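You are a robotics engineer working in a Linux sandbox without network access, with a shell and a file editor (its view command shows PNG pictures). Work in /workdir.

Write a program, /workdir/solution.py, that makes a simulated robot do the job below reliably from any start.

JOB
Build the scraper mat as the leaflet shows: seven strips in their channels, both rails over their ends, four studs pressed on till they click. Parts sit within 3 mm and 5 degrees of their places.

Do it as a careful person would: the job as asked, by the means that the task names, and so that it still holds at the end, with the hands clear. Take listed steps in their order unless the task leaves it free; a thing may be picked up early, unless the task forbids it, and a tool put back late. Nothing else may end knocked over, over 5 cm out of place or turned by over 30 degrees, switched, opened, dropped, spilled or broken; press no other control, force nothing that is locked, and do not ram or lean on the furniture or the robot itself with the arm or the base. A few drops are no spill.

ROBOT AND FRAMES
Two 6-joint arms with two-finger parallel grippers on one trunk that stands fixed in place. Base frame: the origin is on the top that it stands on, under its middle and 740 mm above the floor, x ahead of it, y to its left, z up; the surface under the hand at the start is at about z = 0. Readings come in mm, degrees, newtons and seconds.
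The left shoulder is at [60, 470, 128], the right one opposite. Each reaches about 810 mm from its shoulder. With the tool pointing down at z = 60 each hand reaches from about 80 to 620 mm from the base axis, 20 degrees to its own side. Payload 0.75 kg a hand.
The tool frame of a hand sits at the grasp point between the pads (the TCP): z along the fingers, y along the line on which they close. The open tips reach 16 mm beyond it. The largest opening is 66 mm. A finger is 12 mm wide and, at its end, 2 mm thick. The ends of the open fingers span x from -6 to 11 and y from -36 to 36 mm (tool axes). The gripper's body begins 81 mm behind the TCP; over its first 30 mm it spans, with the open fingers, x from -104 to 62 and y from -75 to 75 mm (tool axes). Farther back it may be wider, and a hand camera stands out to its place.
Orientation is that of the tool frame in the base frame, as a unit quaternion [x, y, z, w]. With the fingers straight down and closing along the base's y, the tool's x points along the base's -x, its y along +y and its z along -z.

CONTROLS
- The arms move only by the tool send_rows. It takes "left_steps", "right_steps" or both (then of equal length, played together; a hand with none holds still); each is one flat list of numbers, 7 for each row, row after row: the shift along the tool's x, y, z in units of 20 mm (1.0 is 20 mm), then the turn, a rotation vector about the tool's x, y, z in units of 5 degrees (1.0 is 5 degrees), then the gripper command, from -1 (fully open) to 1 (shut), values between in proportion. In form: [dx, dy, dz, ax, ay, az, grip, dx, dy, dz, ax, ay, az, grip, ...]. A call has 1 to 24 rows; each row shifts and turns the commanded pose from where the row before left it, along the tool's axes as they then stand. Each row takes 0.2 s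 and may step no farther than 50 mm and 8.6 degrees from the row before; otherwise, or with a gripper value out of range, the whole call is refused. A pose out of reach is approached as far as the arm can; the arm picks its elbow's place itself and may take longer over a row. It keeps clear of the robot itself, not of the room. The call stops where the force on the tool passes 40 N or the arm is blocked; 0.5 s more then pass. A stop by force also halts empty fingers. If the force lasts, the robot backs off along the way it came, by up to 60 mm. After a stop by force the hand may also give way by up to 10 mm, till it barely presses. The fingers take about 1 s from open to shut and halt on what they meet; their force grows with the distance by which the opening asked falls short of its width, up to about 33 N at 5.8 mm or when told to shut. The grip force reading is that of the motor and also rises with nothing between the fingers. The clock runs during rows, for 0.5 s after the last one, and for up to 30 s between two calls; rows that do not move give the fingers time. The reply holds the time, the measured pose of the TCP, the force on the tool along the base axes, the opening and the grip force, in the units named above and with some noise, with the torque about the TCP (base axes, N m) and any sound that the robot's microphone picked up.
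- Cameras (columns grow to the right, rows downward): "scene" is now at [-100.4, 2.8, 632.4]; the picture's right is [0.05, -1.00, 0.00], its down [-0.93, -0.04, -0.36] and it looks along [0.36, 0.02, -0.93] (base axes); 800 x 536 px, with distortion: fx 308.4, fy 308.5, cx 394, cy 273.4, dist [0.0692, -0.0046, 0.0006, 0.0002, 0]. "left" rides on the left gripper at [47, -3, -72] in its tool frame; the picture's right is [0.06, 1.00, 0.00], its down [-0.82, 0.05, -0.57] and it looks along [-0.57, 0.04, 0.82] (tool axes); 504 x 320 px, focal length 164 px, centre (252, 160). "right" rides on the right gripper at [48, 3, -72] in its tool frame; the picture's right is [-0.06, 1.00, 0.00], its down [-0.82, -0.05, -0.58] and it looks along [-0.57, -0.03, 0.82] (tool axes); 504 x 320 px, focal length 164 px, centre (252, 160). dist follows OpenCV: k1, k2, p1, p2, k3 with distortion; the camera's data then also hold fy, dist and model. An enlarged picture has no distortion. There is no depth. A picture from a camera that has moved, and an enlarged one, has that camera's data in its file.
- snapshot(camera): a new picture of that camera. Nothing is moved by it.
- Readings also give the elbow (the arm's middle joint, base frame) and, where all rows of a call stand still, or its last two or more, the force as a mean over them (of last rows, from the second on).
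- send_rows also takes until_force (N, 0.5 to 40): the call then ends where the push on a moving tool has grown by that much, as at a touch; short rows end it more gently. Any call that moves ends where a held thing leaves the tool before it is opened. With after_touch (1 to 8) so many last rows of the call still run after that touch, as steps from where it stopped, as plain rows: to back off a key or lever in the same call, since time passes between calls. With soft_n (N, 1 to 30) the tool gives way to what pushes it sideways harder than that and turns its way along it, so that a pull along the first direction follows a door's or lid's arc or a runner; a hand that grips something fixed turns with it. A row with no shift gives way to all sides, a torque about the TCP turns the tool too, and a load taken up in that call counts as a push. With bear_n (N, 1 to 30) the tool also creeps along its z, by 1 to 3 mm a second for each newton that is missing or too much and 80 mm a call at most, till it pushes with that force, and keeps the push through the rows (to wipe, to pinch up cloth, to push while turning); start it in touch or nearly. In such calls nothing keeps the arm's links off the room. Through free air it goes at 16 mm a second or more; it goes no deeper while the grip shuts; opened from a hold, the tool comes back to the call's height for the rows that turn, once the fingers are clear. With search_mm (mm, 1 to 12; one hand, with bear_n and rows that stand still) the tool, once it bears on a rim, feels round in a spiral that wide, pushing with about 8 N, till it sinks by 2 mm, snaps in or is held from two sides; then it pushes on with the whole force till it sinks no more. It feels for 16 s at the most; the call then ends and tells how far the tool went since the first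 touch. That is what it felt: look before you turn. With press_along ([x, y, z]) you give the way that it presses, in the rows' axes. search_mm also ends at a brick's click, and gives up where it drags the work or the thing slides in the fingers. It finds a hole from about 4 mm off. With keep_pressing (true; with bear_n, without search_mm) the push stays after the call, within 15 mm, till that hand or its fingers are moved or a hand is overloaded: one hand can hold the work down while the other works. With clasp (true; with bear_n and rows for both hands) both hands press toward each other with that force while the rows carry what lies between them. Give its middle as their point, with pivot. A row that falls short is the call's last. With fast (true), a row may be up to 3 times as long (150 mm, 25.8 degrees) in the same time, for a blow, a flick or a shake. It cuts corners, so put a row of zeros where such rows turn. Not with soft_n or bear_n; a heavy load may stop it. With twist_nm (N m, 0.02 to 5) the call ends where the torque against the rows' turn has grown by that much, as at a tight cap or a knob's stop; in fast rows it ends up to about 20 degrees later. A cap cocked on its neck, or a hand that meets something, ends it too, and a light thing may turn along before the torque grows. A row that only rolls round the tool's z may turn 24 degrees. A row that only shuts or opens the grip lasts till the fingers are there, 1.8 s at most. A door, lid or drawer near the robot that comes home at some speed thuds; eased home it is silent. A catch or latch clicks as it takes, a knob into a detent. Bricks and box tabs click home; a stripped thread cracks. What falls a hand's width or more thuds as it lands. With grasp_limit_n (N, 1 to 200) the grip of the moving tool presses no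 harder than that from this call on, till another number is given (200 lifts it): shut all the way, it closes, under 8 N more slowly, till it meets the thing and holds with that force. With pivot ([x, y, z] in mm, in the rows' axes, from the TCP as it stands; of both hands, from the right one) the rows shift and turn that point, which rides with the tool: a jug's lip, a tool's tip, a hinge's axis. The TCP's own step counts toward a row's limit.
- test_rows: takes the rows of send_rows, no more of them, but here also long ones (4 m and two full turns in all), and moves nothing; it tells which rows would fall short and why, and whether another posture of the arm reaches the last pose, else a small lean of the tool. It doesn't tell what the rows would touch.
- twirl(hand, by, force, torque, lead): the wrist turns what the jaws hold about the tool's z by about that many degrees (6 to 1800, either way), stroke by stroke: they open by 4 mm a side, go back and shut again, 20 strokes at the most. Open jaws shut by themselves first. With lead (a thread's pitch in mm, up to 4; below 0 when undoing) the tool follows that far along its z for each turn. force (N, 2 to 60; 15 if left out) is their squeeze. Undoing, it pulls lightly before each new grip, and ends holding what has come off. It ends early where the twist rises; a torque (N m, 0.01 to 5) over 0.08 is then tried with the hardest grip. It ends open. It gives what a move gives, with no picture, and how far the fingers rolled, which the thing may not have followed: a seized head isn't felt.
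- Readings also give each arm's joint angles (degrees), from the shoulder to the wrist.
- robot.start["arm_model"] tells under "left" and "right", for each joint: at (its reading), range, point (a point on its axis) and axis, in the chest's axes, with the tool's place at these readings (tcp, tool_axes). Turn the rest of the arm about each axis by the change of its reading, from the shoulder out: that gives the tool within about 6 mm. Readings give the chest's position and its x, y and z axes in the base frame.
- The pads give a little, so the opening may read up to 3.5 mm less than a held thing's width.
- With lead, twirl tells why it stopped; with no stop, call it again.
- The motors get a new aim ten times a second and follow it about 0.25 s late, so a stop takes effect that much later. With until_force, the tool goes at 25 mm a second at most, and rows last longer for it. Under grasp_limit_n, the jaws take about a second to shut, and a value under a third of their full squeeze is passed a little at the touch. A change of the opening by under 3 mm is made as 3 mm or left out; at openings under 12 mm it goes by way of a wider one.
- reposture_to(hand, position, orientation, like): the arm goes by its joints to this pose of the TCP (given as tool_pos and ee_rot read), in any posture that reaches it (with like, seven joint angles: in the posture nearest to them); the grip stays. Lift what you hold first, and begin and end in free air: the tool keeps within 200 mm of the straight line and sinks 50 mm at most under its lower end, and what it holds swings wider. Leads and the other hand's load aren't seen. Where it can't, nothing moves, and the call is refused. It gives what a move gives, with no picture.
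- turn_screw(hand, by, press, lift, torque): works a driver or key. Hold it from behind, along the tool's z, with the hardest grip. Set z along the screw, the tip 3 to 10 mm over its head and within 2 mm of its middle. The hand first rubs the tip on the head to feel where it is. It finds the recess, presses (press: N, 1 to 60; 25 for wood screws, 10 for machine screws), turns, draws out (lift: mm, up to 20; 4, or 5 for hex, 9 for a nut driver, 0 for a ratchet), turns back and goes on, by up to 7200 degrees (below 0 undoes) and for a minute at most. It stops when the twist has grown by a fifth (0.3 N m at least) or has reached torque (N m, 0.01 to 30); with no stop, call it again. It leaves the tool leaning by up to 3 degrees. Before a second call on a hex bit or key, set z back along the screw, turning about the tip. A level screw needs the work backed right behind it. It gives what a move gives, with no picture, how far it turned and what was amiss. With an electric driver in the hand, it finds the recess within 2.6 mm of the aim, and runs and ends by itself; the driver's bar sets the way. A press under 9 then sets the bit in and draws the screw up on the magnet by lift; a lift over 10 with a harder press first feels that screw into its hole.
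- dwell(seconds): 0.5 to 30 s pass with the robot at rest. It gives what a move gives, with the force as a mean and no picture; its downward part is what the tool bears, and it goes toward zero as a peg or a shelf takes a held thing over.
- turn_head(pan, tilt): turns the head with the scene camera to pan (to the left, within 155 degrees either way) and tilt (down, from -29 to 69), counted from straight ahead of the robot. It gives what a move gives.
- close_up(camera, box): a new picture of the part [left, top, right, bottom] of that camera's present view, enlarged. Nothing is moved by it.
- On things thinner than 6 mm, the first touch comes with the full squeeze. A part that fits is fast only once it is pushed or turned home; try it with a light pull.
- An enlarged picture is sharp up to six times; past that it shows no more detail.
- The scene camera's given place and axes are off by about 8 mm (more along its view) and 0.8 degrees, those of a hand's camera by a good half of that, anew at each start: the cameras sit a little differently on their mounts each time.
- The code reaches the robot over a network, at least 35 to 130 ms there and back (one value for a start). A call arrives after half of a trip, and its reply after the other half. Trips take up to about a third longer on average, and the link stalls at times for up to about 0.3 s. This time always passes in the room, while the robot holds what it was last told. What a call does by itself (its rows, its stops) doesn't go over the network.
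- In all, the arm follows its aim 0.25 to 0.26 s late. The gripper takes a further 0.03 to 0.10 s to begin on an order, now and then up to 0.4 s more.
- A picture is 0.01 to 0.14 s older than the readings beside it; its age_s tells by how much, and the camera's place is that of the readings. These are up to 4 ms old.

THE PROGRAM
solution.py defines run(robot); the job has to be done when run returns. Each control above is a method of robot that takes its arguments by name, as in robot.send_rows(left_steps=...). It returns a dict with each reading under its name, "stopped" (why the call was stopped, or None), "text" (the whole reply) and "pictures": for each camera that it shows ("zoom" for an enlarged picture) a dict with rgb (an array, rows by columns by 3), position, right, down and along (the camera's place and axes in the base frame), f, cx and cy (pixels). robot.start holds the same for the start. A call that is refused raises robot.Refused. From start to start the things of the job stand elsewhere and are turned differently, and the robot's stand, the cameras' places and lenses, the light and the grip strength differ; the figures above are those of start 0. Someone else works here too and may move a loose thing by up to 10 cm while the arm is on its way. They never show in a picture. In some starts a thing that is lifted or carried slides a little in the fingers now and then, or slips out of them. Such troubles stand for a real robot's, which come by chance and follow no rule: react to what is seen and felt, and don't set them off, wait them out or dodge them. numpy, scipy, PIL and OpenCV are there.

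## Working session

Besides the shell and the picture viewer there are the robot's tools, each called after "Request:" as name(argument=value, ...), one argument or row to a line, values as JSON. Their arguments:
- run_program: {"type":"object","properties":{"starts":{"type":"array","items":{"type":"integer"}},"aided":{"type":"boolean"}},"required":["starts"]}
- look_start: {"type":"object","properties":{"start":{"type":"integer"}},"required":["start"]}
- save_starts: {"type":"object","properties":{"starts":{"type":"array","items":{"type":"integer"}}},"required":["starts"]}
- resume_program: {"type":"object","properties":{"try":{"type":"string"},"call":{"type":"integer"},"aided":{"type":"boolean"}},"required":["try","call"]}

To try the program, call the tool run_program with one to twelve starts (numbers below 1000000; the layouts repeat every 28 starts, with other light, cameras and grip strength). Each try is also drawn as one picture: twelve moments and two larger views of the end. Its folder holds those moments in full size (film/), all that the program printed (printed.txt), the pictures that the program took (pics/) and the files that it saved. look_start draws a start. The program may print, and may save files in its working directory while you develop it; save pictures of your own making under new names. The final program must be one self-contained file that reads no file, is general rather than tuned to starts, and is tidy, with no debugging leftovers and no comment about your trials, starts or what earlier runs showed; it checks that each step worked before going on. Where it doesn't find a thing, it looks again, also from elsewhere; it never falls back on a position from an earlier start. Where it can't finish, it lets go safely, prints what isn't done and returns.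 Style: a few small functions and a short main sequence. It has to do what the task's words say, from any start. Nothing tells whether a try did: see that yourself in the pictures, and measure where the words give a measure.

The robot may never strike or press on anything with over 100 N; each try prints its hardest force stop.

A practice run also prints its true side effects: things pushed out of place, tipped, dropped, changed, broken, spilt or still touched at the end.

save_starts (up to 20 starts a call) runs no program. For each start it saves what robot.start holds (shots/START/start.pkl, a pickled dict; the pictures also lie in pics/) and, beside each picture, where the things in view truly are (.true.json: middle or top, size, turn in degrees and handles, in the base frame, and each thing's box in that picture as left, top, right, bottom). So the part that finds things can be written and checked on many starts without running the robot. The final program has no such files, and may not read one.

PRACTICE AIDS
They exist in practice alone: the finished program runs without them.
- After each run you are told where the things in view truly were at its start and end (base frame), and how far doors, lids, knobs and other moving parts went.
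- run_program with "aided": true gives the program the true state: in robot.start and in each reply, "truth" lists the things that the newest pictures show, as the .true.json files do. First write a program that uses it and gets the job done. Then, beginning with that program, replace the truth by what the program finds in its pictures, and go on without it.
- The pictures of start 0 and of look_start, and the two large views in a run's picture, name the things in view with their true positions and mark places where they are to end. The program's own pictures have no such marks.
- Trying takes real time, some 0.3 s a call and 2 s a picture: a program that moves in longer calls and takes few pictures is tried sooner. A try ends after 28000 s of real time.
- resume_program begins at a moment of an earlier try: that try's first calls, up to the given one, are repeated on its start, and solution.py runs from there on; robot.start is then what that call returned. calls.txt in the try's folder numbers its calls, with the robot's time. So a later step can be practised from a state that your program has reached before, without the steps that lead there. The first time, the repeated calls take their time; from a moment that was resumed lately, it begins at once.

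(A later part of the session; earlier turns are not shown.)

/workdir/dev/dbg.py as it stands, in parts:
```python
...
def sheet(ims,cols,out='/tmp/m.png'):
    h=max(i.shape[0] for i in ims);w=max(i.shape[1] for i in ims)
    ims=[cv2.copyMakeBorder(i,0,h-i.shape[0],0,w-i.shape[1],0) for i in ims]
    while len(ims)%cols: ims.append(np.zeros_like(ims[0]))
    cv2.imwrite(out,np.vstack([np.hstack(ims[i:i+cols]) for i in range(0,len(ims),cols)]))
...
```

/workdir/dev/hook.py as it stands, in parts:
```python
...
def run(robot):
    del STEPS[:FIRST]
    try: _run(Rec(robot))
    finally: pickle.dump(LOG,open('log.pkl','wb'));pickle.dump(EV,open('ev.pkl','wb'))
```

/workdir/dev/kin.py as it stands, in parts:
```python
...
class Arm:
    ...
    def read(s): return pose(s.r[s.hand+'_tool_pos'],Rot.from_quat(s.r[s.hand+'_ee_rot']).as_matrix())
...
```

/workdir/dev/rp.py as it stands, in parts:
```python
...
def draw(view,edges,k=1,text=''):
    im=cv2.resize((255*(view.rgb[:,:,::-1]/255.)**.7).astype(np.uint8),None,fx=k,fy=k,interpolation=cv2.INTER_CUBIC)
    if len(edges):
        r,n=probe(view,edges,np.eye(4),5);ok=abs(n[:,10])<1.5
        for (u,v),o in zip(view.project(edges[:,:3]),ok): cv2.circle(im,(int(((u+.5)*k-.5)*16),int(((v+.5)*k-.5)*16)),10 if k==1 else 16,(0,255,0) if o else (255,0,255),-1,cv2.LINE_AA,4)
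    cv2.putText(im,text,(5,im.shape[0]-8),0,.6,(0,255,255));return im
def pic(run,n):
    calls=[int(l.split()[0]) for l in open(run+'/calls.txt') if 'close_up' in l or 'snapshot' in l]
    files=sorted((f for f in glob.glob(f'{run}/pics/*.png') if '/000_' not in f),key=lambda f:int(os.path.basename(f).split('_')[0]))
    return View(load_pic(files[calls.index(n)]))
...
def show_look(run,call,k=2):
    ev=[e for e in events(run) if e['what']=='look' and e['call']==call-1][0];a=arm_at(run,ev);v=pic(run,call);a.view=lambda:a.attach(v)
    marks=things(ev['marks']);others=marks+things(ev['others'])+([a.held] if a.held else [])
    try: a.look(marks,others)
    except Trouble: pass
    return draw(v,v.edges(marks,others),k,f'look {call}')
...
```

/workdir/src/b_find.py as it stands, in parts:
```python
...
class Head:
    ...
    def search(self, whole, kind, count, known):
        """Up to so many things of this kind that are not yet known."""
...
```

```bash
cd /workdir; awk -F'[][]' '$2>=415 && $2<=432' runs/017_start118/log.txt | grep -v "PUSH\|TEXT" | cut -c1-170 | head -40; echo; awk -F'[][]' '$2>=618 && $2<=652' runs/017_start121/log.txt | grep -v "PUSH\|TEXT" | cut -c1-170 | head -70
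```

```text
[415]   l 2 at [452.3 241.3  33.6] off [13.8 -6.8 23.6] [-2.1 -3.7  0.2] dq [-0.1  -1.98 -1.17  0.45 -1.08 -0.4 ] F [ 6.3 -4.2 19.9] gap 0.0 25.3 t 474.1
[416]   l 4 at [453.3 240.4  36.2] off [0.1 0.1 1.7] [-0.3 -0.2  0.1] dq [-0.1 -0.3  0.2  0.4 -0.2 -0.3] F [-0.1  0.5 -6.7] gap 0.0 25.5 t 475.4
[417]   l 6 at [453.1 240.8  88. ] off [-0.2  0.4  1.8] [-0.1 -0.4 -0.1] dq [-0.   -0.38  0.27 -0.03 -0.27 -0.13] F [-2.3  0.1 -8.6] gap 0.0 26.0 t 477.2
[417] PRESS -> done
[418]   l 16 at [301.9 469.2 279.6] off [ 1.9 -0.8 -0.4] [-0.3  0.2 -0.4] dq [-0.1   0.47 -0.32  0.34  0.04 -0.39] F [-0.2 -1.3 -7.6] gap 0.0 25.9 t 481.2
[419]   refit bed match 1.00 1.00 moved [ 0.   -0.01 -0.   -0.   -0.    0.  ] at [339.  105.8  -0.    0.    0.   -0.1]
[419]   refit stud match 1.00 1.00 moved [-0.4  -0.12 -0.    0.   -0.   -0.  ] at [447.9 243.8  20.   -0.    0.  -40.1]
[419] SEATED stud True
[419] DO_STEP -> ok
[419] DO_STEP stud [-109.  138.]
[420]   refit bed match 1.00 1.00 moved [-0. -0. -0. -0. -0.  0.] at [339.  105.8  -0.    0.    0.   -0.1]
[421]   refit leaflet match 0.95 1.00 moved [ 0.13 -0.21  0.    0.   -0.   -0.02] at [502.7  75.3   0.   -0.    0.    1.3]
[421]   refit stud match 1.00 1.00 moved [-0.13 -0.05 -0.    0.    0.    0.  ] at [ 269.8 -315.3    0.    -0.     0.     0. ]
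[421]   refit stud match 1.00 1.00 moved [ 0.01  0.01 -0.    0.    0.    0.  ] at [ 403.2 -193.2    0.     0.     0.     0. ]
[421]   refit stud match 1.00 1.00 moved [-0.17 -0.03 -0.   -0.   -0.    0.  ] at [ 146.7 -274.1    0.     0.     0.     0. ]
[421] PICK right stud 0 0 cost 0.0 [ 270.  -315.3    0.    -0.     0.    40. ] [130.   0.   0.   0.   0.  80.]
[422]   r 13 at [ 269.6 -316.1   75.4] off [-0.4 -0.8  3.4] [-0.3 -0.1 -0.3] dq [ 0.09 -0.41 -0.31 -0.28  0.82  0.52] F [1.3 0.6 5.2] gap 41.2 0.1 t 492.8
[423]   learn r 200 match 0.00 0.00 386 shift [0. 0. 0.] [-0. -0.  0.] 
[423] TROUBLE in pick the hand's camera doesn't show what it should
[423] RECOVER
[424]   r 2 at [ 269.2 -315.5   84.4] off [-0.4  0.6 -1. ] [-0.   0.2  0.4] dq [ 0.09  0.24 -0.03  0.09 -0.01 -0.38] F [-1.5  0.7 -7.9] gap 41.2 0.0 t 494.0
[426]   r 12 at [ 302.2 -466.1  276.4] off [ 2.2  3.9 -3.6] [0.3 0.5 0.5] dq [ 0.59  0.61  0.18  0.33 -0.29  0.19] F [-8.8  0.2 -9.2] gap 41.2 0.0 t 498.0
[427]   refit bed match 1.00 1.00 moved [-0.    0.01 -0.   -0.   -0.    0.  ] at [339.  105.9  -0.    0.    0.   -0.1]
[428]   refit leaflet match 0.95 1.00 moved [ 0.15 -0.2   0.    0.   -0.   -0.01] at [502.7  75.3   0.   -0.    0.    1.4]
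[428]   refit stud match 1.00 1.00 moved [-0.12  0.06 -0.    0.    0.    0.  ] at [ 269.8 -315.3    0.    -0.     0.    40. ]
[428]   refit stud match 1.00 1.00 moved [ 0.03  0.01 -0.    0.    0.    0.  ] at [ 403.2 -193.2    0.     0.     0.     0. ]
[428]   refit stud match 1.00 1.00 moved [-0.18 -0.04 -0.   -0.   -0.    0.  ] at [ 146.7 -274.2    0.     0.     0.     0. ]
[428] PICK right stud 0 0 cost 0.0 [ 270.  -315.3    0.    -0.     0.    40. ] [130.   0.   0.   0.   0.  80.]
[429]   r 12 at [ 273.  -317.8   72. ] off [ 3.1 -2.5  0. ] [-0.  -0.4 -0.3] dq [-0.61 -0.01 -0.01 -0.28 -0.28 -0.18] F [2.  0.8 5.5] gap 41.2 0.0 t 508.8
[430]   learn r 200 match 0.00 0.00 384 shift [0. 0. 0.] [ 0. -0.  0.] 
[430] TROUBLE in pick the hand's camera doesn't show what it should
[430] RECOVER
[431]   r 2 at [ 271.4 -317.9   85.8] off [-1.6 -0.1  0.8] [-0.1  0.1  0.4] dq [ 0.19 -0.26  0.1  -0.02  0.26 -0.17] F [-0.7 -0.2 -8.6] gap 41.2 0.0 t 509.9

[618]   refit bed match 1.00 1.00 moved [-0.04 -0.01 -0.    0.   -0.   -0.01] at [342.6   0.5  -0.    0.   -0.   -0.4]
[619]   refit leaflet match 0.95 0.97 moved [ 0.55 -0.26  0.    0.   -0.    0.06] at [496.5  52.    0.    0.    0.   -2. ]
[619]   refit stud match 1.00 1.00 moved [ 0.02  0.02 -0.    0.    0.    0.  ] at [ 607.6 -208.7    0.    -0.    -0.     0. ]
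[619]   refit stud match 1.00 1.00 moved [-0.57  0.2  -0.   -0.   -0.    0.  ] at [ 35.9 -85.5   0.    0.    0.    0. ]
[619] PICK right stud 12 0 cost 3.4 [ 36.4 -85.7   0.    0.    0.  -60. ] [ 450.7 -138.2   20.     0.    -0.   139.6]
[621]   r 30 at [ 37.6 -85.8  72.5] off [ 1.2 -0.1  0.5] [-0.1 -0.1 -0. ] dq [-0.13 -0.04 -0.08 -0.14  0.17 -0.01] F [ -0.5 -11.8  -0.7] gap 41.6 0.2 t 730.6
[622]   learn r 200 match 0.82 0.84 92 shift [ 0.6 -5.3 -1.1] [-0.5  -0.02  0.29] 
[622]   learn r 1 match 0.86 0.88 85 shift [ 0.1 -0.1  0. ] [ 0.01  0.08 -0.17] 
[622]   refit stud match 1.00 1.00 moved [-0.07  0.03 -0.   -0.   -0.    0.  ] at [ 36.4 -85.6   0.   -0.    0.  -60. ]
[623]   r 3 at [ 36.  -83.5  22.1] off [-0.5  2.1  2.1] [ 0.4  0.1 -0. ] dq [ 0.02 -0.09 -0.3   0.16  0.04 -0.03] F [1.3 2.5 6.1] gap 41.6 0.1 t 731.9
[624]   r 1 at [ 36.  -85.4  18.8] off [-0.4  0.2 -1.2] [-0.   0.1  0. ] dq [ 0.02  0.21  0.    0.16 -0.16 -0.13] F [0.6 0.2 3.4] gap 41.6 0.0 t 732.7
[625]   learn r 200 match 0.78 0.83 48 shift [0.8 0.3 0.8] [ 0.05  0.23 -0.15] 
[625]   learn r 1 match 0.77 0.83 48 shift [0.  0.1 0.3] [ 0.01  0.06 -0.02] 
[625]   refit stud match 1.00 1.00 moved [-0.02 -0.04 -0.   -0.   -0.    0.  ] at [ 36.4 -85.6  -0.   -0.    0.  -60. ]
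[626]   r 3 at [ 36.8 -85.1   5.9] off [0.4 0.5 0.9] [-0.  -0.1 -0.2] dq [-0.   -0.03 -0.2  -0.22  0.23  0.37] F [0.5 2.5 4.8] gap 41.6 0.0 t 733.9
[627]   r 1 at [ 36.8 -85.1   5.9] off [-0. -0.  0.] [ 0.  -0.1  0.3] dq [ 0.   0.   0.   0.   0.  -0.3] F [0.2 3.2 6.8] gap 18.9 32.7 t 735.1
[628]   r 6 at [ 37.  -87.1  54. ] off [ 0.2 -2.  -1.9] [-0.3  0.  -0.1] dq [-0.04  0.03  0.33  0.03 -0.04 -0.01] F [-0.4 -0.9 -8.7] gap 18.9 33.2 t 736.8
[628] PICK -> [ 0.2  0.  -0.9  0.   0.1  0. ]
[630]   r 48 at [ 450.8 -138.2   76.2] off [-0.2  0.2  0.4] [ 0.2  0.2 -0.2] dq [-0.1  -0.01 -0.11  0.31  0.1   0.01] F [-14.4 -13.7  -2.3] gap 15.1 2.6 t 748.1
[630] SIGHT
[631]   refit bed match 1.00 1.00 moved [-0.    0.03 -0.   -0.   -0.   -0.  ] at [342.6   0.5  -0.    0.   -0.   -0.4]
[632]   learn r 200 match 0.52 0.58 190 shift [-2.3  2.4 -0.5] [0.11 0.28 0.22] [-0.  0.  0.  0. -0.  0.]
[632]   learn r 1 match 0.52 0.57 199 shift [-0.   0.1 -0.2] [-0.04  0.06  0.02] [-0.  0.  0.  0. -0.  0.]
[632]   learn r 100 match 0.00 0.00 20 shift [0. 0. 0.] [-0.  0.  0.] [-0.  0.  0.  0. -0.  0.]
[632]   learn r 100 match 0.00 0.00 0 shift [0. 0. 0.] [-0.  0.  0.] [-0.  0.  0.  0. -0.  0.]
[632]   learn r 100 match 0.00 0.00 20 shift [0. 0. 0.] [-0.  0.  0.] [-0.  0.  0.  0. -0.  0.]
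[632]   learn r 100 match 0.00 0.00 0 shift [0. 0. 0.] [-0.  0.  0.] [-0.  0.  0.  0. -0.  0.]
[632] TROUBLE in sight the part doesn't show in the fingers
[632] RECOVER
[633] STOPPED stopped in row 1 (right hand): the held thing left the tool; the commanded pose is now the measured one
[633]   r 1 at [ 449.1 -136.5   77.3] off [0. 0. 0.] [ 0. -0.  0.] dq [0. 0. 0. 0. 0. 0.] F [-5.  -6.  -2.2] gap 0.0 16.3 t 749.4
[635]   r 29 at [ 296.9 -471.6  281.9] off [-3.1 -1.8  1.9] [ 0.7 -0.8  0.5] dq [-1.1  -1.02  0.51  0.79 -0.26 -1.4 ] F [ 2.1  0.6 -8.3] gap 0.0 16.5 t 756.7
[636]   refit bed match 1.00 1.00 moved [ 0.   -0.03 -0.    0.   -0.    0.  ] at [342.6   0.5  -0.    0.   -0.   -0.4]
[637]   refit leaflet match 0.85 1.00 moved [ 0.57 -0.14  0.    0.   -0.    0.05] at [496.6  52.1   0.    0.    0.   -2. ]
[637]   refit stud match 1.00 1.00 moved [ 0.02  0.02 -0.    0.    0.    0.  ] at [ 607.6 -208.7    0.    -0.    -0.     0. ]
[637]   refit stud match 0.00 0.00 moved [ 0.  0. -0. -0.  0. -0.] at [ 448.9 -136.3   71.4    0.9    0.3  140.1]
[637] PICK right stud 24 0 cost 6.1 [ 607.6 -208.7    0.     0.    -0.  -100. ] [ 450.7 -138.2   20.     0.    -0.   139.6]
[638]   r 24 at [ 603.4 -200.4   74.3] off [-4.1  8.3  2.3] [-0.5 -0.1  0.3] dq [ 1.1  -0.3  -0.06 -0.73  0.1   0.92] F [-19.2  -6.   -1.5] gap 40.5 0.0 t 765.6
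[639]   learn r 200 match 0.99 0.92 107 shift [0.5 1.7 0.1] [ 0.07 -0.18  0.13] 
[639]   learn r 1 match 0.99 0.93 105 shift [-0.  -0.   0.2] [ 0.03 -0.07  0.01] 
[639]   refit stud match 1.00 1.00 moved [-0.02  0.07 -0.    0.   -0.    0.  ] at [ 607.6 -208.7    0.    -0.    -0.  -100. ]
[640]   r 3 at [ 609.4 -206.6   23.7] off [1.8 2.1 3.7] [ 0.2 -0.2 -0.1] dq [ 0.09  0.21 -1.04  0.08  0.48  0.36] F [4.7 1.8 4.9] gap 40.5 0.1 t 766.8
[641]   r 1 at [ 608.  -209.2   17.9] off [ 0.3 -0.5 -2.1] [-0.1  0.   0. ] dq [-0.01  0.21 -0.04 -0.12 -0.12 -0.04] F [27.7  8.3 -2.4] gap 40.5 0.1 t 767.6
[642]   learn r 200 match 0.97 0.93 39 shift [-0.2 -0.5  0.2] [ 0.1  -0.01 -0.07] 
[642]   learn r 1 match 0.97 0.93 39 shift [-0. -0.  0.] [ 0.02  0.03 -0.01] 
[642]   refit stud match 1.00 1.00 moved [-0.04 -0.    0.   -0.   -0.   -0.  ] at [ 607.6 -208.7    0.    -0.    -0.  -100. ]
[643]   r 3 at [ 606.8 -208.     5.6] off [-0.8  0.7  0.6] [-0.  -0.   0.1] dq [ 0.09 -0.19  0.23 -0.01 -0.06 -0.06] F [5.5 1.4 3.6] gap 40.5 0.0 t 768.8
[644]   r 1 at [ 606.4 -207.7    3.8] off [-0.4  0.2 -1.8] [ 0.1  0.1 -0.2] dq [ 0.   0.   0.4  0.2 -0.4  0. ] F [ 0.2 -0.8  4.9] gap 18.9 33.2 t 770.0
[645]   r 5 at [ 605.5 -207.8   51.7] off [-0.9 -0.1 -2.1] [-0.1  0.1 -0.1] dq [ 0.03 -0.11  0.58 -0.   -0.37  0.01] F [-2.  -0.4 -8.2] gap 18.9 32.8 t 771.6
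[645] PICK -> [ 0.7  0.   1.2  0.  -0.1  0. ]
[648]   r 52 at [ 452.2 -138.2   74.6] off [0.9 0.5 0.9] [-0.  -0.2 -0.5] dq [ 0.    0.3  -0.65 -0.08  0.48  0.41] F [-12.2 -15.4  -1.4] gap 18.9 32.6 t 784.1
[648] SIGHT
[649]   refit bed match 1.00 1.00 moved [-0.    0.02 -0.   -0.   -0.   -0.  ] at [342.6   0.5  -0.    0.   -0.   -0.4]
[650]   learn r 200 match 0.00 0.00 151 shift [0. 0. 0.] [-0. -0. -0.] [0. 0. 0. 0. 0. 0.]
[650] TROUBLE in sight the hand's camera doesn't show what it should
[650] RECOVER
[651]   r 2 at [ 452.6 -137.8   83.3] off [ 0.4  0.4 -1.7] [-0.2  0.1  0.6] dq [ 0.01  0.14  0.1  -0.05 -0.28 -0.49] F [-0.3 -1.5 -7.8] gap 18.9 33.5 t 785.2
```

```bash
cd /workdir; cat dev/dbg.py | head -40; cat > /tmp/a.py <<'E'
exec(open('/workdir/dev/rp.py').read())
ims=[show_look('runs/017_start118',423,1),show_look('runs/017_start121',650,1),show_look('runs/017_start121',632,1),show_look('runs/017_start112',519,1)]
ims=[cv2.resize(i,None,fx=1,fy=1) for i in ims]
print([i.shape for i in ims])
sheet(ims,2)
E
python3 /tmp/a.py
```

```text
import sys,pickle,json,glob,os
import numpy as np,cv2
np.set_printoptions(precision=2,suppress=True,linewidth=200)
def overlay(view,edges,k=1,W=None,gam=.7,text=''):
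    im=cv2.resize((255*(view.rgb[:,:,::-1]/255.)**gam).astype(np.uint8),None,fx=k,fy=k,interpolation=cv2.INTER_CUBIC)
    P=edges[:,:3] if W is None else edges[:,:3]@W[:3,:3].T+W[:3,3]
    for (u,v),l in zip(view.project(P),edges[:,6]):
        if abs(u)<3000 and abs(v)<3000: cv2.circle(im,(int(((u+.5)*k-.5)*16),int(((v+.5)*k-.5)*16)),9 if k==1 else 14,[(255,0,255),(0,255,255),(255,80,0)][int(l)],-1,cv2.LINE_AA,4)
    cv2.putText(im,text,(5,im.shape[0]-8),0,.5,(0,255,0));return im
def sheet(ims,cols,out='/tmp/m.png'):
    h=max(i.shape[0] for i in ims);w=max(i.shape[1] for i in ims)
    ims=[cv2.copyMakeBorder(i,0,h-i.shape[0],0,w-i.shape[1],0) for i in ims]
    while len(ims)%cols: ims.append(np.zeros_like(ims[0]))
    cv2.imwrite(out,np.vstack([np.hstack(ims[i:i+cols]) for i in range(0,len(ims),cols)]))
KIND={'grey felt strip':'grey','black brush strip':'brush','red felt strip':'red','green felt strip':'green','locking rail':'rail','yellow press stud':'stud','rubber mat bed':'bed'}
def truth_list(s):
    th={}
    for c in ['scene','left','right']:
        for t in json.load(open(f'/workdir/shots/{s%28}/pics/000_{c}.true.json'))['things']: th[(t['name'],tuple(t['centre']))]=t
    out=[(KIND[t['name']],t['centre'][0],t['centre'][1],t['yaw']+(0 if 'rail' in t['name'] else 90)) for t in th.values() if t['name'] in KIND]
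    if not any(o[0]=='bed' for o in out): out.append(('bed',345,0,0))
    return out
def load_pic(f):
    d=json.load(open(f.replace('.png','.json')));d={k:(np.array(v) if isinstance(v,list) else v) for k,v in d.items()};d['rgb']=cv2.imread(f)[:,:,::-1];return d
[(320, 504, 3), (320, 504, 3), (320, 504, 3), (320, 504, 3)]
```

```bash
cd /workdir; cat > /tmp/a.py <<'E'
exec(open('/workdir/dev/rp.py').read())
ims=[show_look('runs/017_start118',423,2),show_look('runs/017_start121',650,2),show_look('runs/017_start121',632,2),show_look('runs/017_start112',519,2)]
sheet(ims,2)
E
python3 /tmp/a.py
```

```text
(no output)
```

View /tmp/m.png

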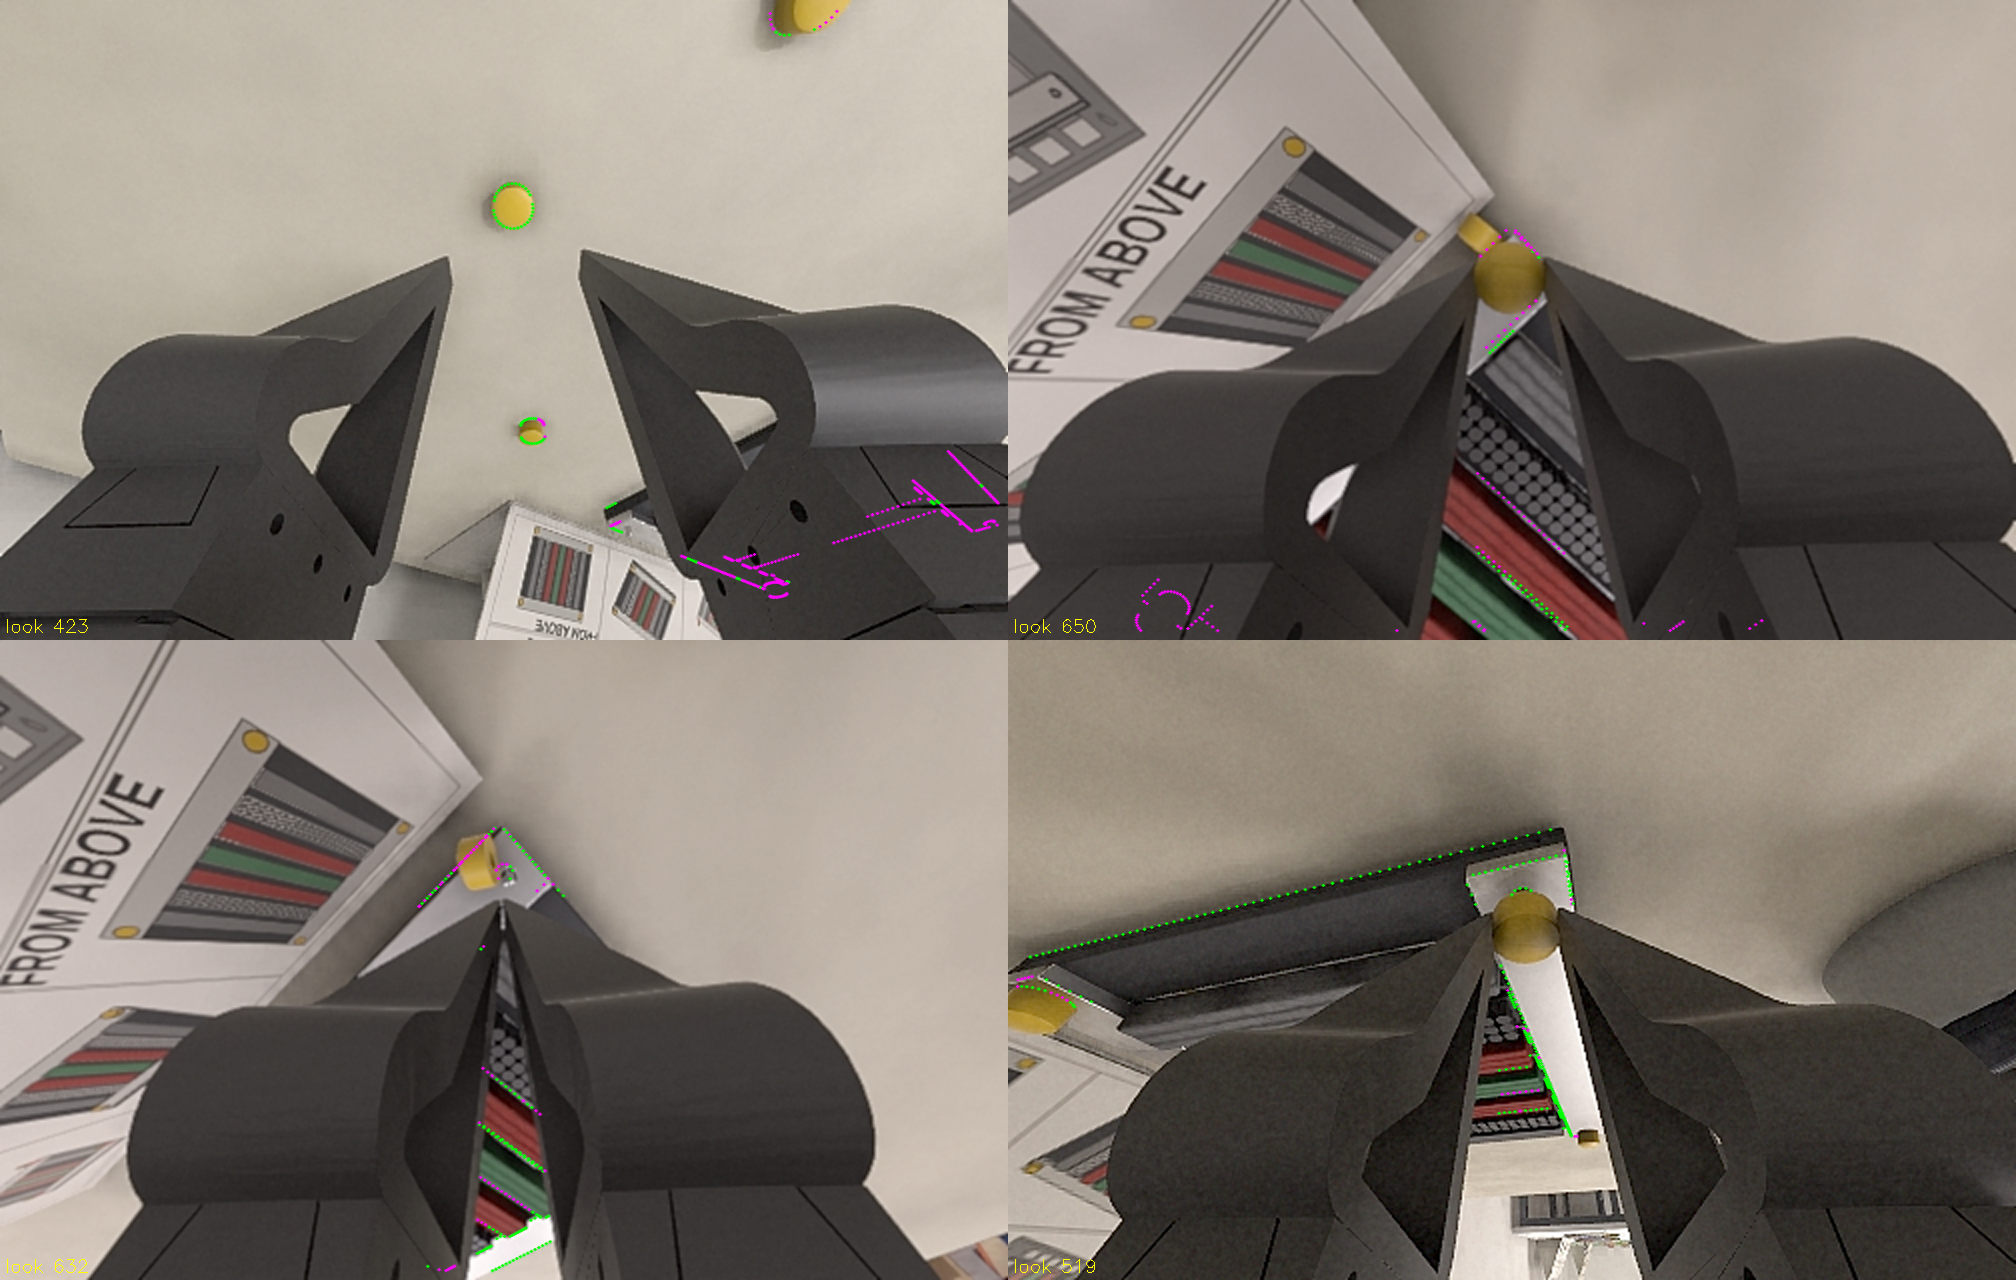

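```bash
cd /workdir; awk -F'[][]' '$2>=312 && $2<=356' runs/017_start113/log.txt | grep -v "PUSH\|TEXT\|learn" | cut -c1-170 | head -60; for d in runs/016_* runs/017_*; do python3 - $d <<'E'
import sys,re
L=open(sys.argv[1]+'/log.txt').read().split('\n')
kind=None;out=[]
for i,l in enumerate(L):
    if 'PICK left' in l or 'PICK right' in l: p=l.split();kind=p[3];side=p[2];lean=p[4]
    if 'THREAD_ON ->' in l and kind=='rail':
        j=i
        while 'SIGHT ->' not in L[j]: j-=1
        k=i
        while k<len(L)-1 and 'SEATED' not in L[k]: k+=1
        print(sys.argv[1][-3:],l.split()[0],side[0],lean,re.search(r'-> \[(.*?)\]',l).group(1).split(),'moves',sum(' off ' in m for m in L[j:i]),L[k][-5:])
E
done
```

```text
[312]   r 1 at [227.5  19.4  32.6] off [ 0.2 -0.1 -0.5] [ 0.3 -0.2 -0. ] dq [-0.01 -0.25  0.55 -0.05 -0.68  0.03] F [1.4 3.1 3.9] gap 31.3 33.0 t 358.4
[312] SIGHT
[313]   refit bed match 1.00 0.74 moved [ 0.01 -0.05 -0.   -0.   -0.   -0.02] at [336.5  21.1  -0.   -0.   -0.   -0.1]
[314] SIGHT -> [-109.    -0.2   29.6    0.1   -0.4   90. ] grip [ 1.7 -0.2 -2.9  0.   0.4 -0.1]
[315]   r 1 at [227.5  19.8  33.6] off [0.2 0.2 0.7] [ 0.2 -0.1 -0. ] dq [ 0.01 -0.17  0.16 -0.06 -0.23  0.08] F [ -5.  -14.7  -2.1] gap 31.3 32.7 t 359.4
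[316]   r 1 at [227.1  19.7  33.6] off [-0.2  0.1  0.7] [-0.3  0.2 -0.1] dq [ 0.01  0.23 -0.54  0.04  0.67  0.08] F [ -5.7 -14.3  -2.8] gap 31.3 33.1 t 360.1
[317]   r 1 at [226.5  20.5  33.1] off [-0.9  1.   0.2] [-0.1  0.1  0. ] dq [ 0.11  0.23 -0.44  0.04  0.37  0.08] F [ 5.8 18.2 -3.4] gap 31.3 32.8 t 361.0
[318]   r 1 at [228.7  19.   32.8] off [ 1.4 -0.6 -0.1] [-0.   0.1 -0.1] dq [-0.19  0.03 -0.04  0.04  0.07 -0.12] F [ 5.8 17.5 -3. ] gap 31.3 33.0 t 361.7
[319]   r 1 at [227.5  18.4  32.7] off [ 0.2 -1.2 -0.2] [-0.1  0.1  0. ] dq [-0.09 -0.07  0.16  0.04  0.07 -0.12] F [ 6.3 17.1 -3.1] gap 31.3 33.0 t 362.5
[320]   r 3 at [226.1  20.   29.3] off [-1.2  0.5  2.3] [ 0.4 -0.3  0.1] dq [ 0.22 -0.48  0.37 -0.16 -0.33  0.18] F [ 0.8 -0.3  8.9] gap 31.3 33.0 t 363.7
[321]   r 3 at [226.3  20.6  28.1] off [-1.   1.   9.2] [ 0.7 -0.4  0.1] dq [ 0.22 -1.15  0.16 -0.15  0.16  0.17] F [ 0.5  2.1 18.5] gap 31.3 32.8 t 364.8
[322]   r 3 at [225.9  21.6  27.8] off [-0.2  2.   7.9] [ 0.7 -0.7  0.1] dq [ 0.28 -0.9  -0.01 -0.45 -0.03  0.34] F [ 5.2 11.3  4.1] gap 31.3 32.6 t 366.0
[323]   r 3 at [226.7  21.7  27.9] off [-1.8  3.3  8. ] [ 1.3 -0.6 -0. ] dq [ 0.38 -1.15  0.4  -0.15 -0.69  0.44] F [ -7.1 -13.8   6.1] gap 31.3 32.9 t 367.2
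[324]   r 3 at [226.6  21.5  28.1] off [-0.7 -0.   8.2] [ 0.5 -0.3 -0. ] dq [ 0.14 -1.03  0.16 -0.15  0.33  0.2 ] F [ -7.5 -22.   10.3] gap 31.3 32.9 t 368.3
[325]   r 3 at [226.6  21.9  28.4] off [0.9 4.  8.5] [ 1.3 -0.8 -0. ] dq [ 0.21 -0.88 -0.18 -0.35 -0.38  0.36] F [ 5.3 16.8  1.9] gap 31.3 33.4 t 369.5
[326]   r 3 at [226.2  21.4  27.4] off [-3.8  1.9  7.5] [ 0.8 -0.3  0.1] dq [ 0.5  -1.05  0.34 -0.05 -0.12  0.46] F [ -9.  -18.1   7.6] gap 31.3 32.7 t 370.6
[327]   r 6 at [226.1  22.3  28. ] off [0.9 0.6 8.1] [ 0.7 -0.7  0.1] dq [ 0.11 -1.03  0.17 -0.45  0.02  0.16] F [ 6.4 10.6  1.7] gap 31.3 33.3 t 372.4
[328]   r 6 at [226.5  19.6  38.8] off [-0.8 -0.  -1.1] [ 0.4 -0.2 -0.1] dq [ 0.11 -0.31  0.76 -0.06 -0.89  0.18] F [-1.   0.5 -8.3] gap 31.3 33.1 t 374.2
[328] SIGHT
[329]   refit bed match 1.00 0.65 moved [ 0.07  0.2  -0.    0.   -0.   -0.02] at [336.6  21.3  -0.   -0.   -0.   -0.1]
[330] SIGHT -> [-109.6   -0.5   36.3   -0.6    0.1   90. ] grip [ 1.9 -0.2 -2.1 -0.   1.1 -0.1]
[331]   r 1 at [227.7  19.9  33.5] off [0.3 0.3 1.4] [-0.1 -0.1  0. ] dq [ 0.04  0.06 -0.39 -0.16  0.43  0.05] F [0.6 2.1 2.9] gap 31.3 32.7 t 375.1
[332]   r 1 at [227.7  20.3  32.5] off [0.3 0.8 0.4] [0.1 0.1 0.1] dq [-0.06  0.06 -0.19  0.14  0.03 -0.25] F [ 3.9 11.  -1.9] gap 31.3 32.9 t 375.9
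[332] SIGHT
[333]   refit bed match 1.00 0.63 moved [ 0.   -0.01 -0.    0.   -0.   -0.01] at [336.6  21.3  -0.   -0.   -0.   -0.1]
[334] SIGHT -> [-108.8    0.8   30.7    0.1   -0.    90.1] grip [ 2.1 -0.2 -1.8 -0.1  1.2 -0.1]
[335]   r 1 at [227.8  20.6  32.4] off [0.4 1.2 0.7] [ 0.1 -0.  -0.3] dq [-0.01  0.1  -0.31  0.04  0.08  0.27] F [ 5.5 12.4 -3.2] gap 31.3 32.9 t 376.8
[336]   r 1 at [227.   18.5  30.4] off [-0.4 -0.9 -1.3] [-0.2  0.1  0. ] dq [-0.01  0.1   0.09  0.04  0.08 -0.03] F [ 6.  16.8 -3.1] gap 31.3 33.4 t 377.6
[337]   r 1 at [228.3  20.   32.2] off [0.9 0.6 0.4] [ 0.3 -0.3  0.1] dq [-0.01 -0.1   0.09 -0.16 -0.32 -0.03] F [ 0.   0.7 -7.3] gap 31.3 33.0 t 378.3
[338]   r 1 at [226.6  19.8  32.2] off [-0.8  0.4  0.4] [ 0.1 -0.   0.1] dq [ 0.09 -0.1   0.09  0.04 -0.12 -0.03] F [0.6 1.  0.3] gap 31.3 32.6 t 379.1
[339]   r 1 at [227.4  19.1  32.2] off [ 0.  -0.3  0.4] [-0.1 -0.2 -0.3] dq [ 0.09 -0.1   0.09 -0.26 -0.02  0.47] F [-2.7 -8.6 -0.8] gap 31.3 33.5 t 379.9
[340]   r 4 at [226.1  18.7  27.2] off [-1.3 -0.7  1.5] [-0.2  0.1  0. ] dq [ 0.09 -0.12 -0.09  0.04  0.48  0.07] F [-0.9 -0.5  8.5] gap 31.3 33.0 t 381.3
[341]   r 3 at [227.   18.6  27.1] off [-0.4 -0.8  9.4] [-0.1  0.1  0. ] dq [-0.   -0.8  -0.49  0.04  1.36 -0.02] F [-0.3  0.5 20. ] gap 31.3 32.5 t 382.5
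[342]   r 3 at [226.1  19.7  26.9] off [-0.   0.3  8.1] [ 0.5 -0.   0.1] dq [-0.04 -0.85 -0.16  0.14  0.58 -0.16] F [ 7.2 14.   2.3] gap 31.3 32.6 t 383.6
[343]   r 3 at [226.6  19.5  26.3] off [-1.9  1.3  7.5] [ 0.7 -0.   0. ] dq [ 0.16 -0.9   0.05  0.24  0.21  0.04] F [ -6.3 -15.7   7.7] gap 31.3 32.7 t 384.8
[344]   r 3 at [226.9  20.7  27.1] off [-0.5 -0.7  8.4] [ 0.4 -0.1  0. ] dq [ 0.02 -1.08  0.2   0.04  0.44 -0.  ] F [ -5.4 -18.3   7. ] gap 31.3 32.9 t 386.0
[345]   r 3 at [226.7  20.3  26.3] off [1.  2.5 7.5] [ 0.8 -0.2  0. ] dq [-0.02 -0.63 -0.42  0.04  0.22 -0.04] F [ 6.  16.9  2.4] gap 31.3 33.4 t 387.1
[346]   r 3 at [226.6  20.4  26.1] off [-3.5  1.   7.4] [0.5 0.1 0. ] dq [ 0.28 -0.9   0.09  0.34  0.38  0.16] F [ -7.7 -18.5   8.5] gap 31.3 32.6 t 388.3
[346] THREAD_ON -> [-109.8    1.    24.4    0.5   -0.3   90. ]
[347]   r 1 at [225.8  20.3  24. ] off [-0.8 -0.1 -2.1] [-0.2  0.3  0. ] dq [ 0.   0.3 -0.1  0.2  0.1 -0.1] F [ 2.6  7.2 -1.4] gap 41.2 0.1 t 389.6
[348]   r 6 at [224.7  19.6  75.7] off [-1.1 -0.7  1.6] [ 0.  0. -0.] dq [ 0.08 -0.3   0.19  0.03  0.11  0.09] F [ 0.8 -0.9 -7.4] gap 41.2 0.1 t 391.3
[350]   r 25 at [ 298.3 -471.2  281.6] off [-1.7 -1.1  1.6] [-0.1 -0.1  0.2] dq [-0.19 -0.28 -0.07 -0.12  0.27 -0.43] F [-6.9  1.9 -7.9] gap 41.2 0.0 t 397.8
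[351]   refit bed match 1.00 0.98 moved [-0.03  0.07 -0.    0.    0.   -0.01] at [336.5  21.3  -0.   -0.   -0.   -0.1]
[351]   refit rail match 0.20 0.63 moved [-0.52  0.44  0.   -0.   -0.   -0.06] at [227.1  21.1  12.   -0.   -0.   89.8]
[351] SEATED rail False
[352]   refit bed match 1.00 0.98 moved [-0.    0.01 -0.    0.    0.    0.  ] at [336.5  21.4  -0.   -0.   -0.   -0.1]
[353]   refit leaflet match 1.00 1.00 moved [-1.08 -0.07 -0.    0.   -0.   -0.01] at [505.8  64.    0.   -0.   -0.    2.5]
[353]   refit rail match 0.35 0.99 moved [ 0.02  2.05  5.04 -4.    0.04  0.03] at [225.5  21.6  17.   -3.2  -3.1  89.9]
[353]   refit stud match 1.00 1.00 moved [-0.03 -0.04 -0.    0.    0.    0.  ] at [ 438.7 -174.2    0.    -0.    -0.     0. ]
[353]   refit stud match 1.00 1.00 moved [-0.23 -0.13 -0.    0.   -0.    0.  ] at [ 199.8 -242.2    0.     0.     0.     0. ]
[353]   refit stud match 1.00 1.00 moved [ 0.01 -0.02 -0.    0.    0.    0.  ] at [ 578.9 -319.7    0.    -0.    -0.     0. ]
[353]   refit stud match 1.00 1.00 moved [-0.3   0.02 -0.   -0.   -0.    0.  ] at [ 113.9 -120.3    0.     0.     0.     0. ]
[353]   refit rail match 0.00 0.46 moved [-0.   -1.96 -0.    0.    0.   -0.14] at [564.  678.   -0.    0.    0.   -0.1]
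[353]   refit rail match 0.08 0.46 moved [ 0.58 -1.74 -0.    0.    0.   -0.13] at [468.6 678.3  -0.    0.    0.   -0.1]
[353]   refit rail match 0.65 0.02 moved [ 3.11 -2.76 -0.   -0.    0.   -0.5 ] at [337.2 812.9  -0.    0.    0.  -90.5]
[353]   refit rail match 0.00 0.00 moved [ 0.  0. -0.  0.  0. -0.] at [340. 856.  -0.   0.   0. -90.]
[353]   refit rail match 0.16 0.01 moved [-1.25 -0.56 -0.    0.    0.   -0.09] at [626.8 788.7  -0.    0.    0.  -57.1]
[353]   refit rail match 0.26 0.00 moved [-1.81 -0.21 -0.   -0.    0.    0.01] at [ -73.6 -663.2   -0.     0.     0.   -33. ]
[353]   refit rail match 0.06 0.42 moved [-0.49 -7.26 -0.    0.    0.   -3.18] at [740.7 491.7  -0.    0.    0.  -87.2]
[353]   refit rail match 0.29 0.05 moved [-5.4  -1.73  0.    0.    0.   -0.39] at [696.  664.    0.    0.    0.  -63.4]
106 [358] l -12 ['109.3', '-0.3', '23.7', '-0.1', '-0.3', '-89.7'] moves 4 False
106 [403] r -12 ['-107.4', '0.8', '23.9', '0.7', '-0.4', '90.'] moves 5  True
107 [362] l -12 ['109.4', '0.6', '21.1', '0.3', '-1.', '-90.'] moves 12  True
107 [402] r -12 ['-107.5', '-0.5', '22.8', '0.1', '-0.6', '90.2'] moves 11  True
108 [334] l 0 ['109.8', '0.5', '20.', '0.3', '-0.6', '-89.8'] moves 8 False
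108 [420] r -24 ['-108.2', '0.4', '24.2', '0.5', '-0.2', '90.2'] moves 10  True
109 [285] r -24 ['110.1', '-0.', '21.8', '0.1', '-0.4', '90.'] moves 7  True
109 [317] l 0 ['-108.3', '-0.4', '22.', '-0.1', '-0.2', '-89.9'] moves 5  True
110 [324] l 24 ['107.6', '-0.8', '19.6', '-0.3', '0.', '89.6'] moves 11  True
110 [414] r 0 ['-107.9', '0.2', '18.9', '-0.2', '0.2', '90.1'] moves 7  True
112 [264] l -12 ['110.3', '-0.', '18.', '-0.1', '0.1', '-89.7'] moves 7 False
112 [312] r 0 ['-108.4', '-0.5', '21.3', '0.2', '-0.3', '90.1'] moves 9  True
113 [279] l -12 ['109.6', '0.1', '19.2', '-0.1', '-0.3', '-89.9'] moves 7 False
113 [346] r 0 ['-109.8', '1.', '24.4', '0.5', '-0.3', '90.'] moves 12 False
114 [330] l -12 ['109.9', '0.', '20.6', '0.1', '-0.3', '-89.8'] moves 6 False
114 [376] r -12 ['-108.3', '-0.3', '18.8', '-0.1', '-0.', '90.'] moves 3  True
116 [328] l 0 ['108.6', '-0.6', '18.2', '-0.', '0.3', '-90.4'] moves 7  True
116 [365] r -12 ['-108.9', '1.1', '19.8', '-0.1', '-0.5', '90.2'] moves 13 False
117 [357] l 0 ['109.5', '0.5', '18.7', '0.', '-0.2', '-90.1'] moves 7 False
117 [407] r -12 ['-109.1', '0.6', '20.8', '-0.4', '-0.2', '90.4'] moves 13 False
118 [331] l 0 ['108.6', '0.9', '21.8', '-0.2', '-0.4', '-90.'] moves 6  True
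118 [363] r -12 ['-107.2', '0.7', '17.6', '-0.1', '0.2', '90.'] moves 7  True
119 [284] l 0 ['108.6', '-0.7', '18.5', '-0.1', '0.', '-90.2'] moves 3  True
119 [379] r -12 ['-109.2', '0.2', '19.5', '-0.', '0.1', '90.3'] moves 7 False
120 [329] l -12 ['109.3', '0.3', '20.7', '-0.', '-0.2', '-90.'] moves 7  True
120 [358] r -12 ['-108.5', '0.6', '17.1', '-0.3', '-0.1', '89.9'] moves 4  True
121 [417] l 24 ['107.9', '-0.8', '22.9', '0.2', '0.2', '89.8'] moves 7  True
121 [450] r 0 ['-109.3', '0.6', '20.', '0.1', '-0.1', '90.2'] moves 5 False
```

```bash
cd /workdir; cat > /tmp/a.py <<'E'
exec(open('/workdir/dev/rp.py').read())
def im(run,c,k=1): return draw(pic(run,c),[],k,f'{run[-3:]} {c}')
ims=[im('runs/017_start113',352),im('runs/017_start122',295),im('runs/017_start111',47),im('runs/017_start115',151)]
print([i.shape for i in ims])
sheet(ims,2)
E
python3 /tmp/a.py; tail -8 runs/017_start111/calls.txt | cut -c1-200;  tail -8 runs/017_start122/calls.txt | cut -c1-200; tail -8 runs/017_start115/calls.txt | cut -c1-200
```

```text
[(538, 800, 3), (538, 800, 3), (538, 800, 3), (538, 800, 3)]
40 23.8 s send_rows
41 25.3 s send_rows
42 27.4 s send_rows
43 28.6 s send_rows
44 29.4 s reposture_to
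45 32.3 s send_rows
46 32.3 s close_up
47 32.5 s close_up
289 319.7 s send_rows
290 321.2 s send_rows
291 324.3 s send_rows
292 325.2 s send_rows
293 326.0 s reposture_to
294 331.4 s send_rows
295 331.4 s close_up
296 331.5 s close_up
145 157.9 s close_up
146 159.2 s send_rows
147 159.9 s reposture_to
148 165.1 s send_rows
149 165.2 s close_up
150 165.3 s close_up
151 166.4 s close_up
152 166.5 s close_up
```

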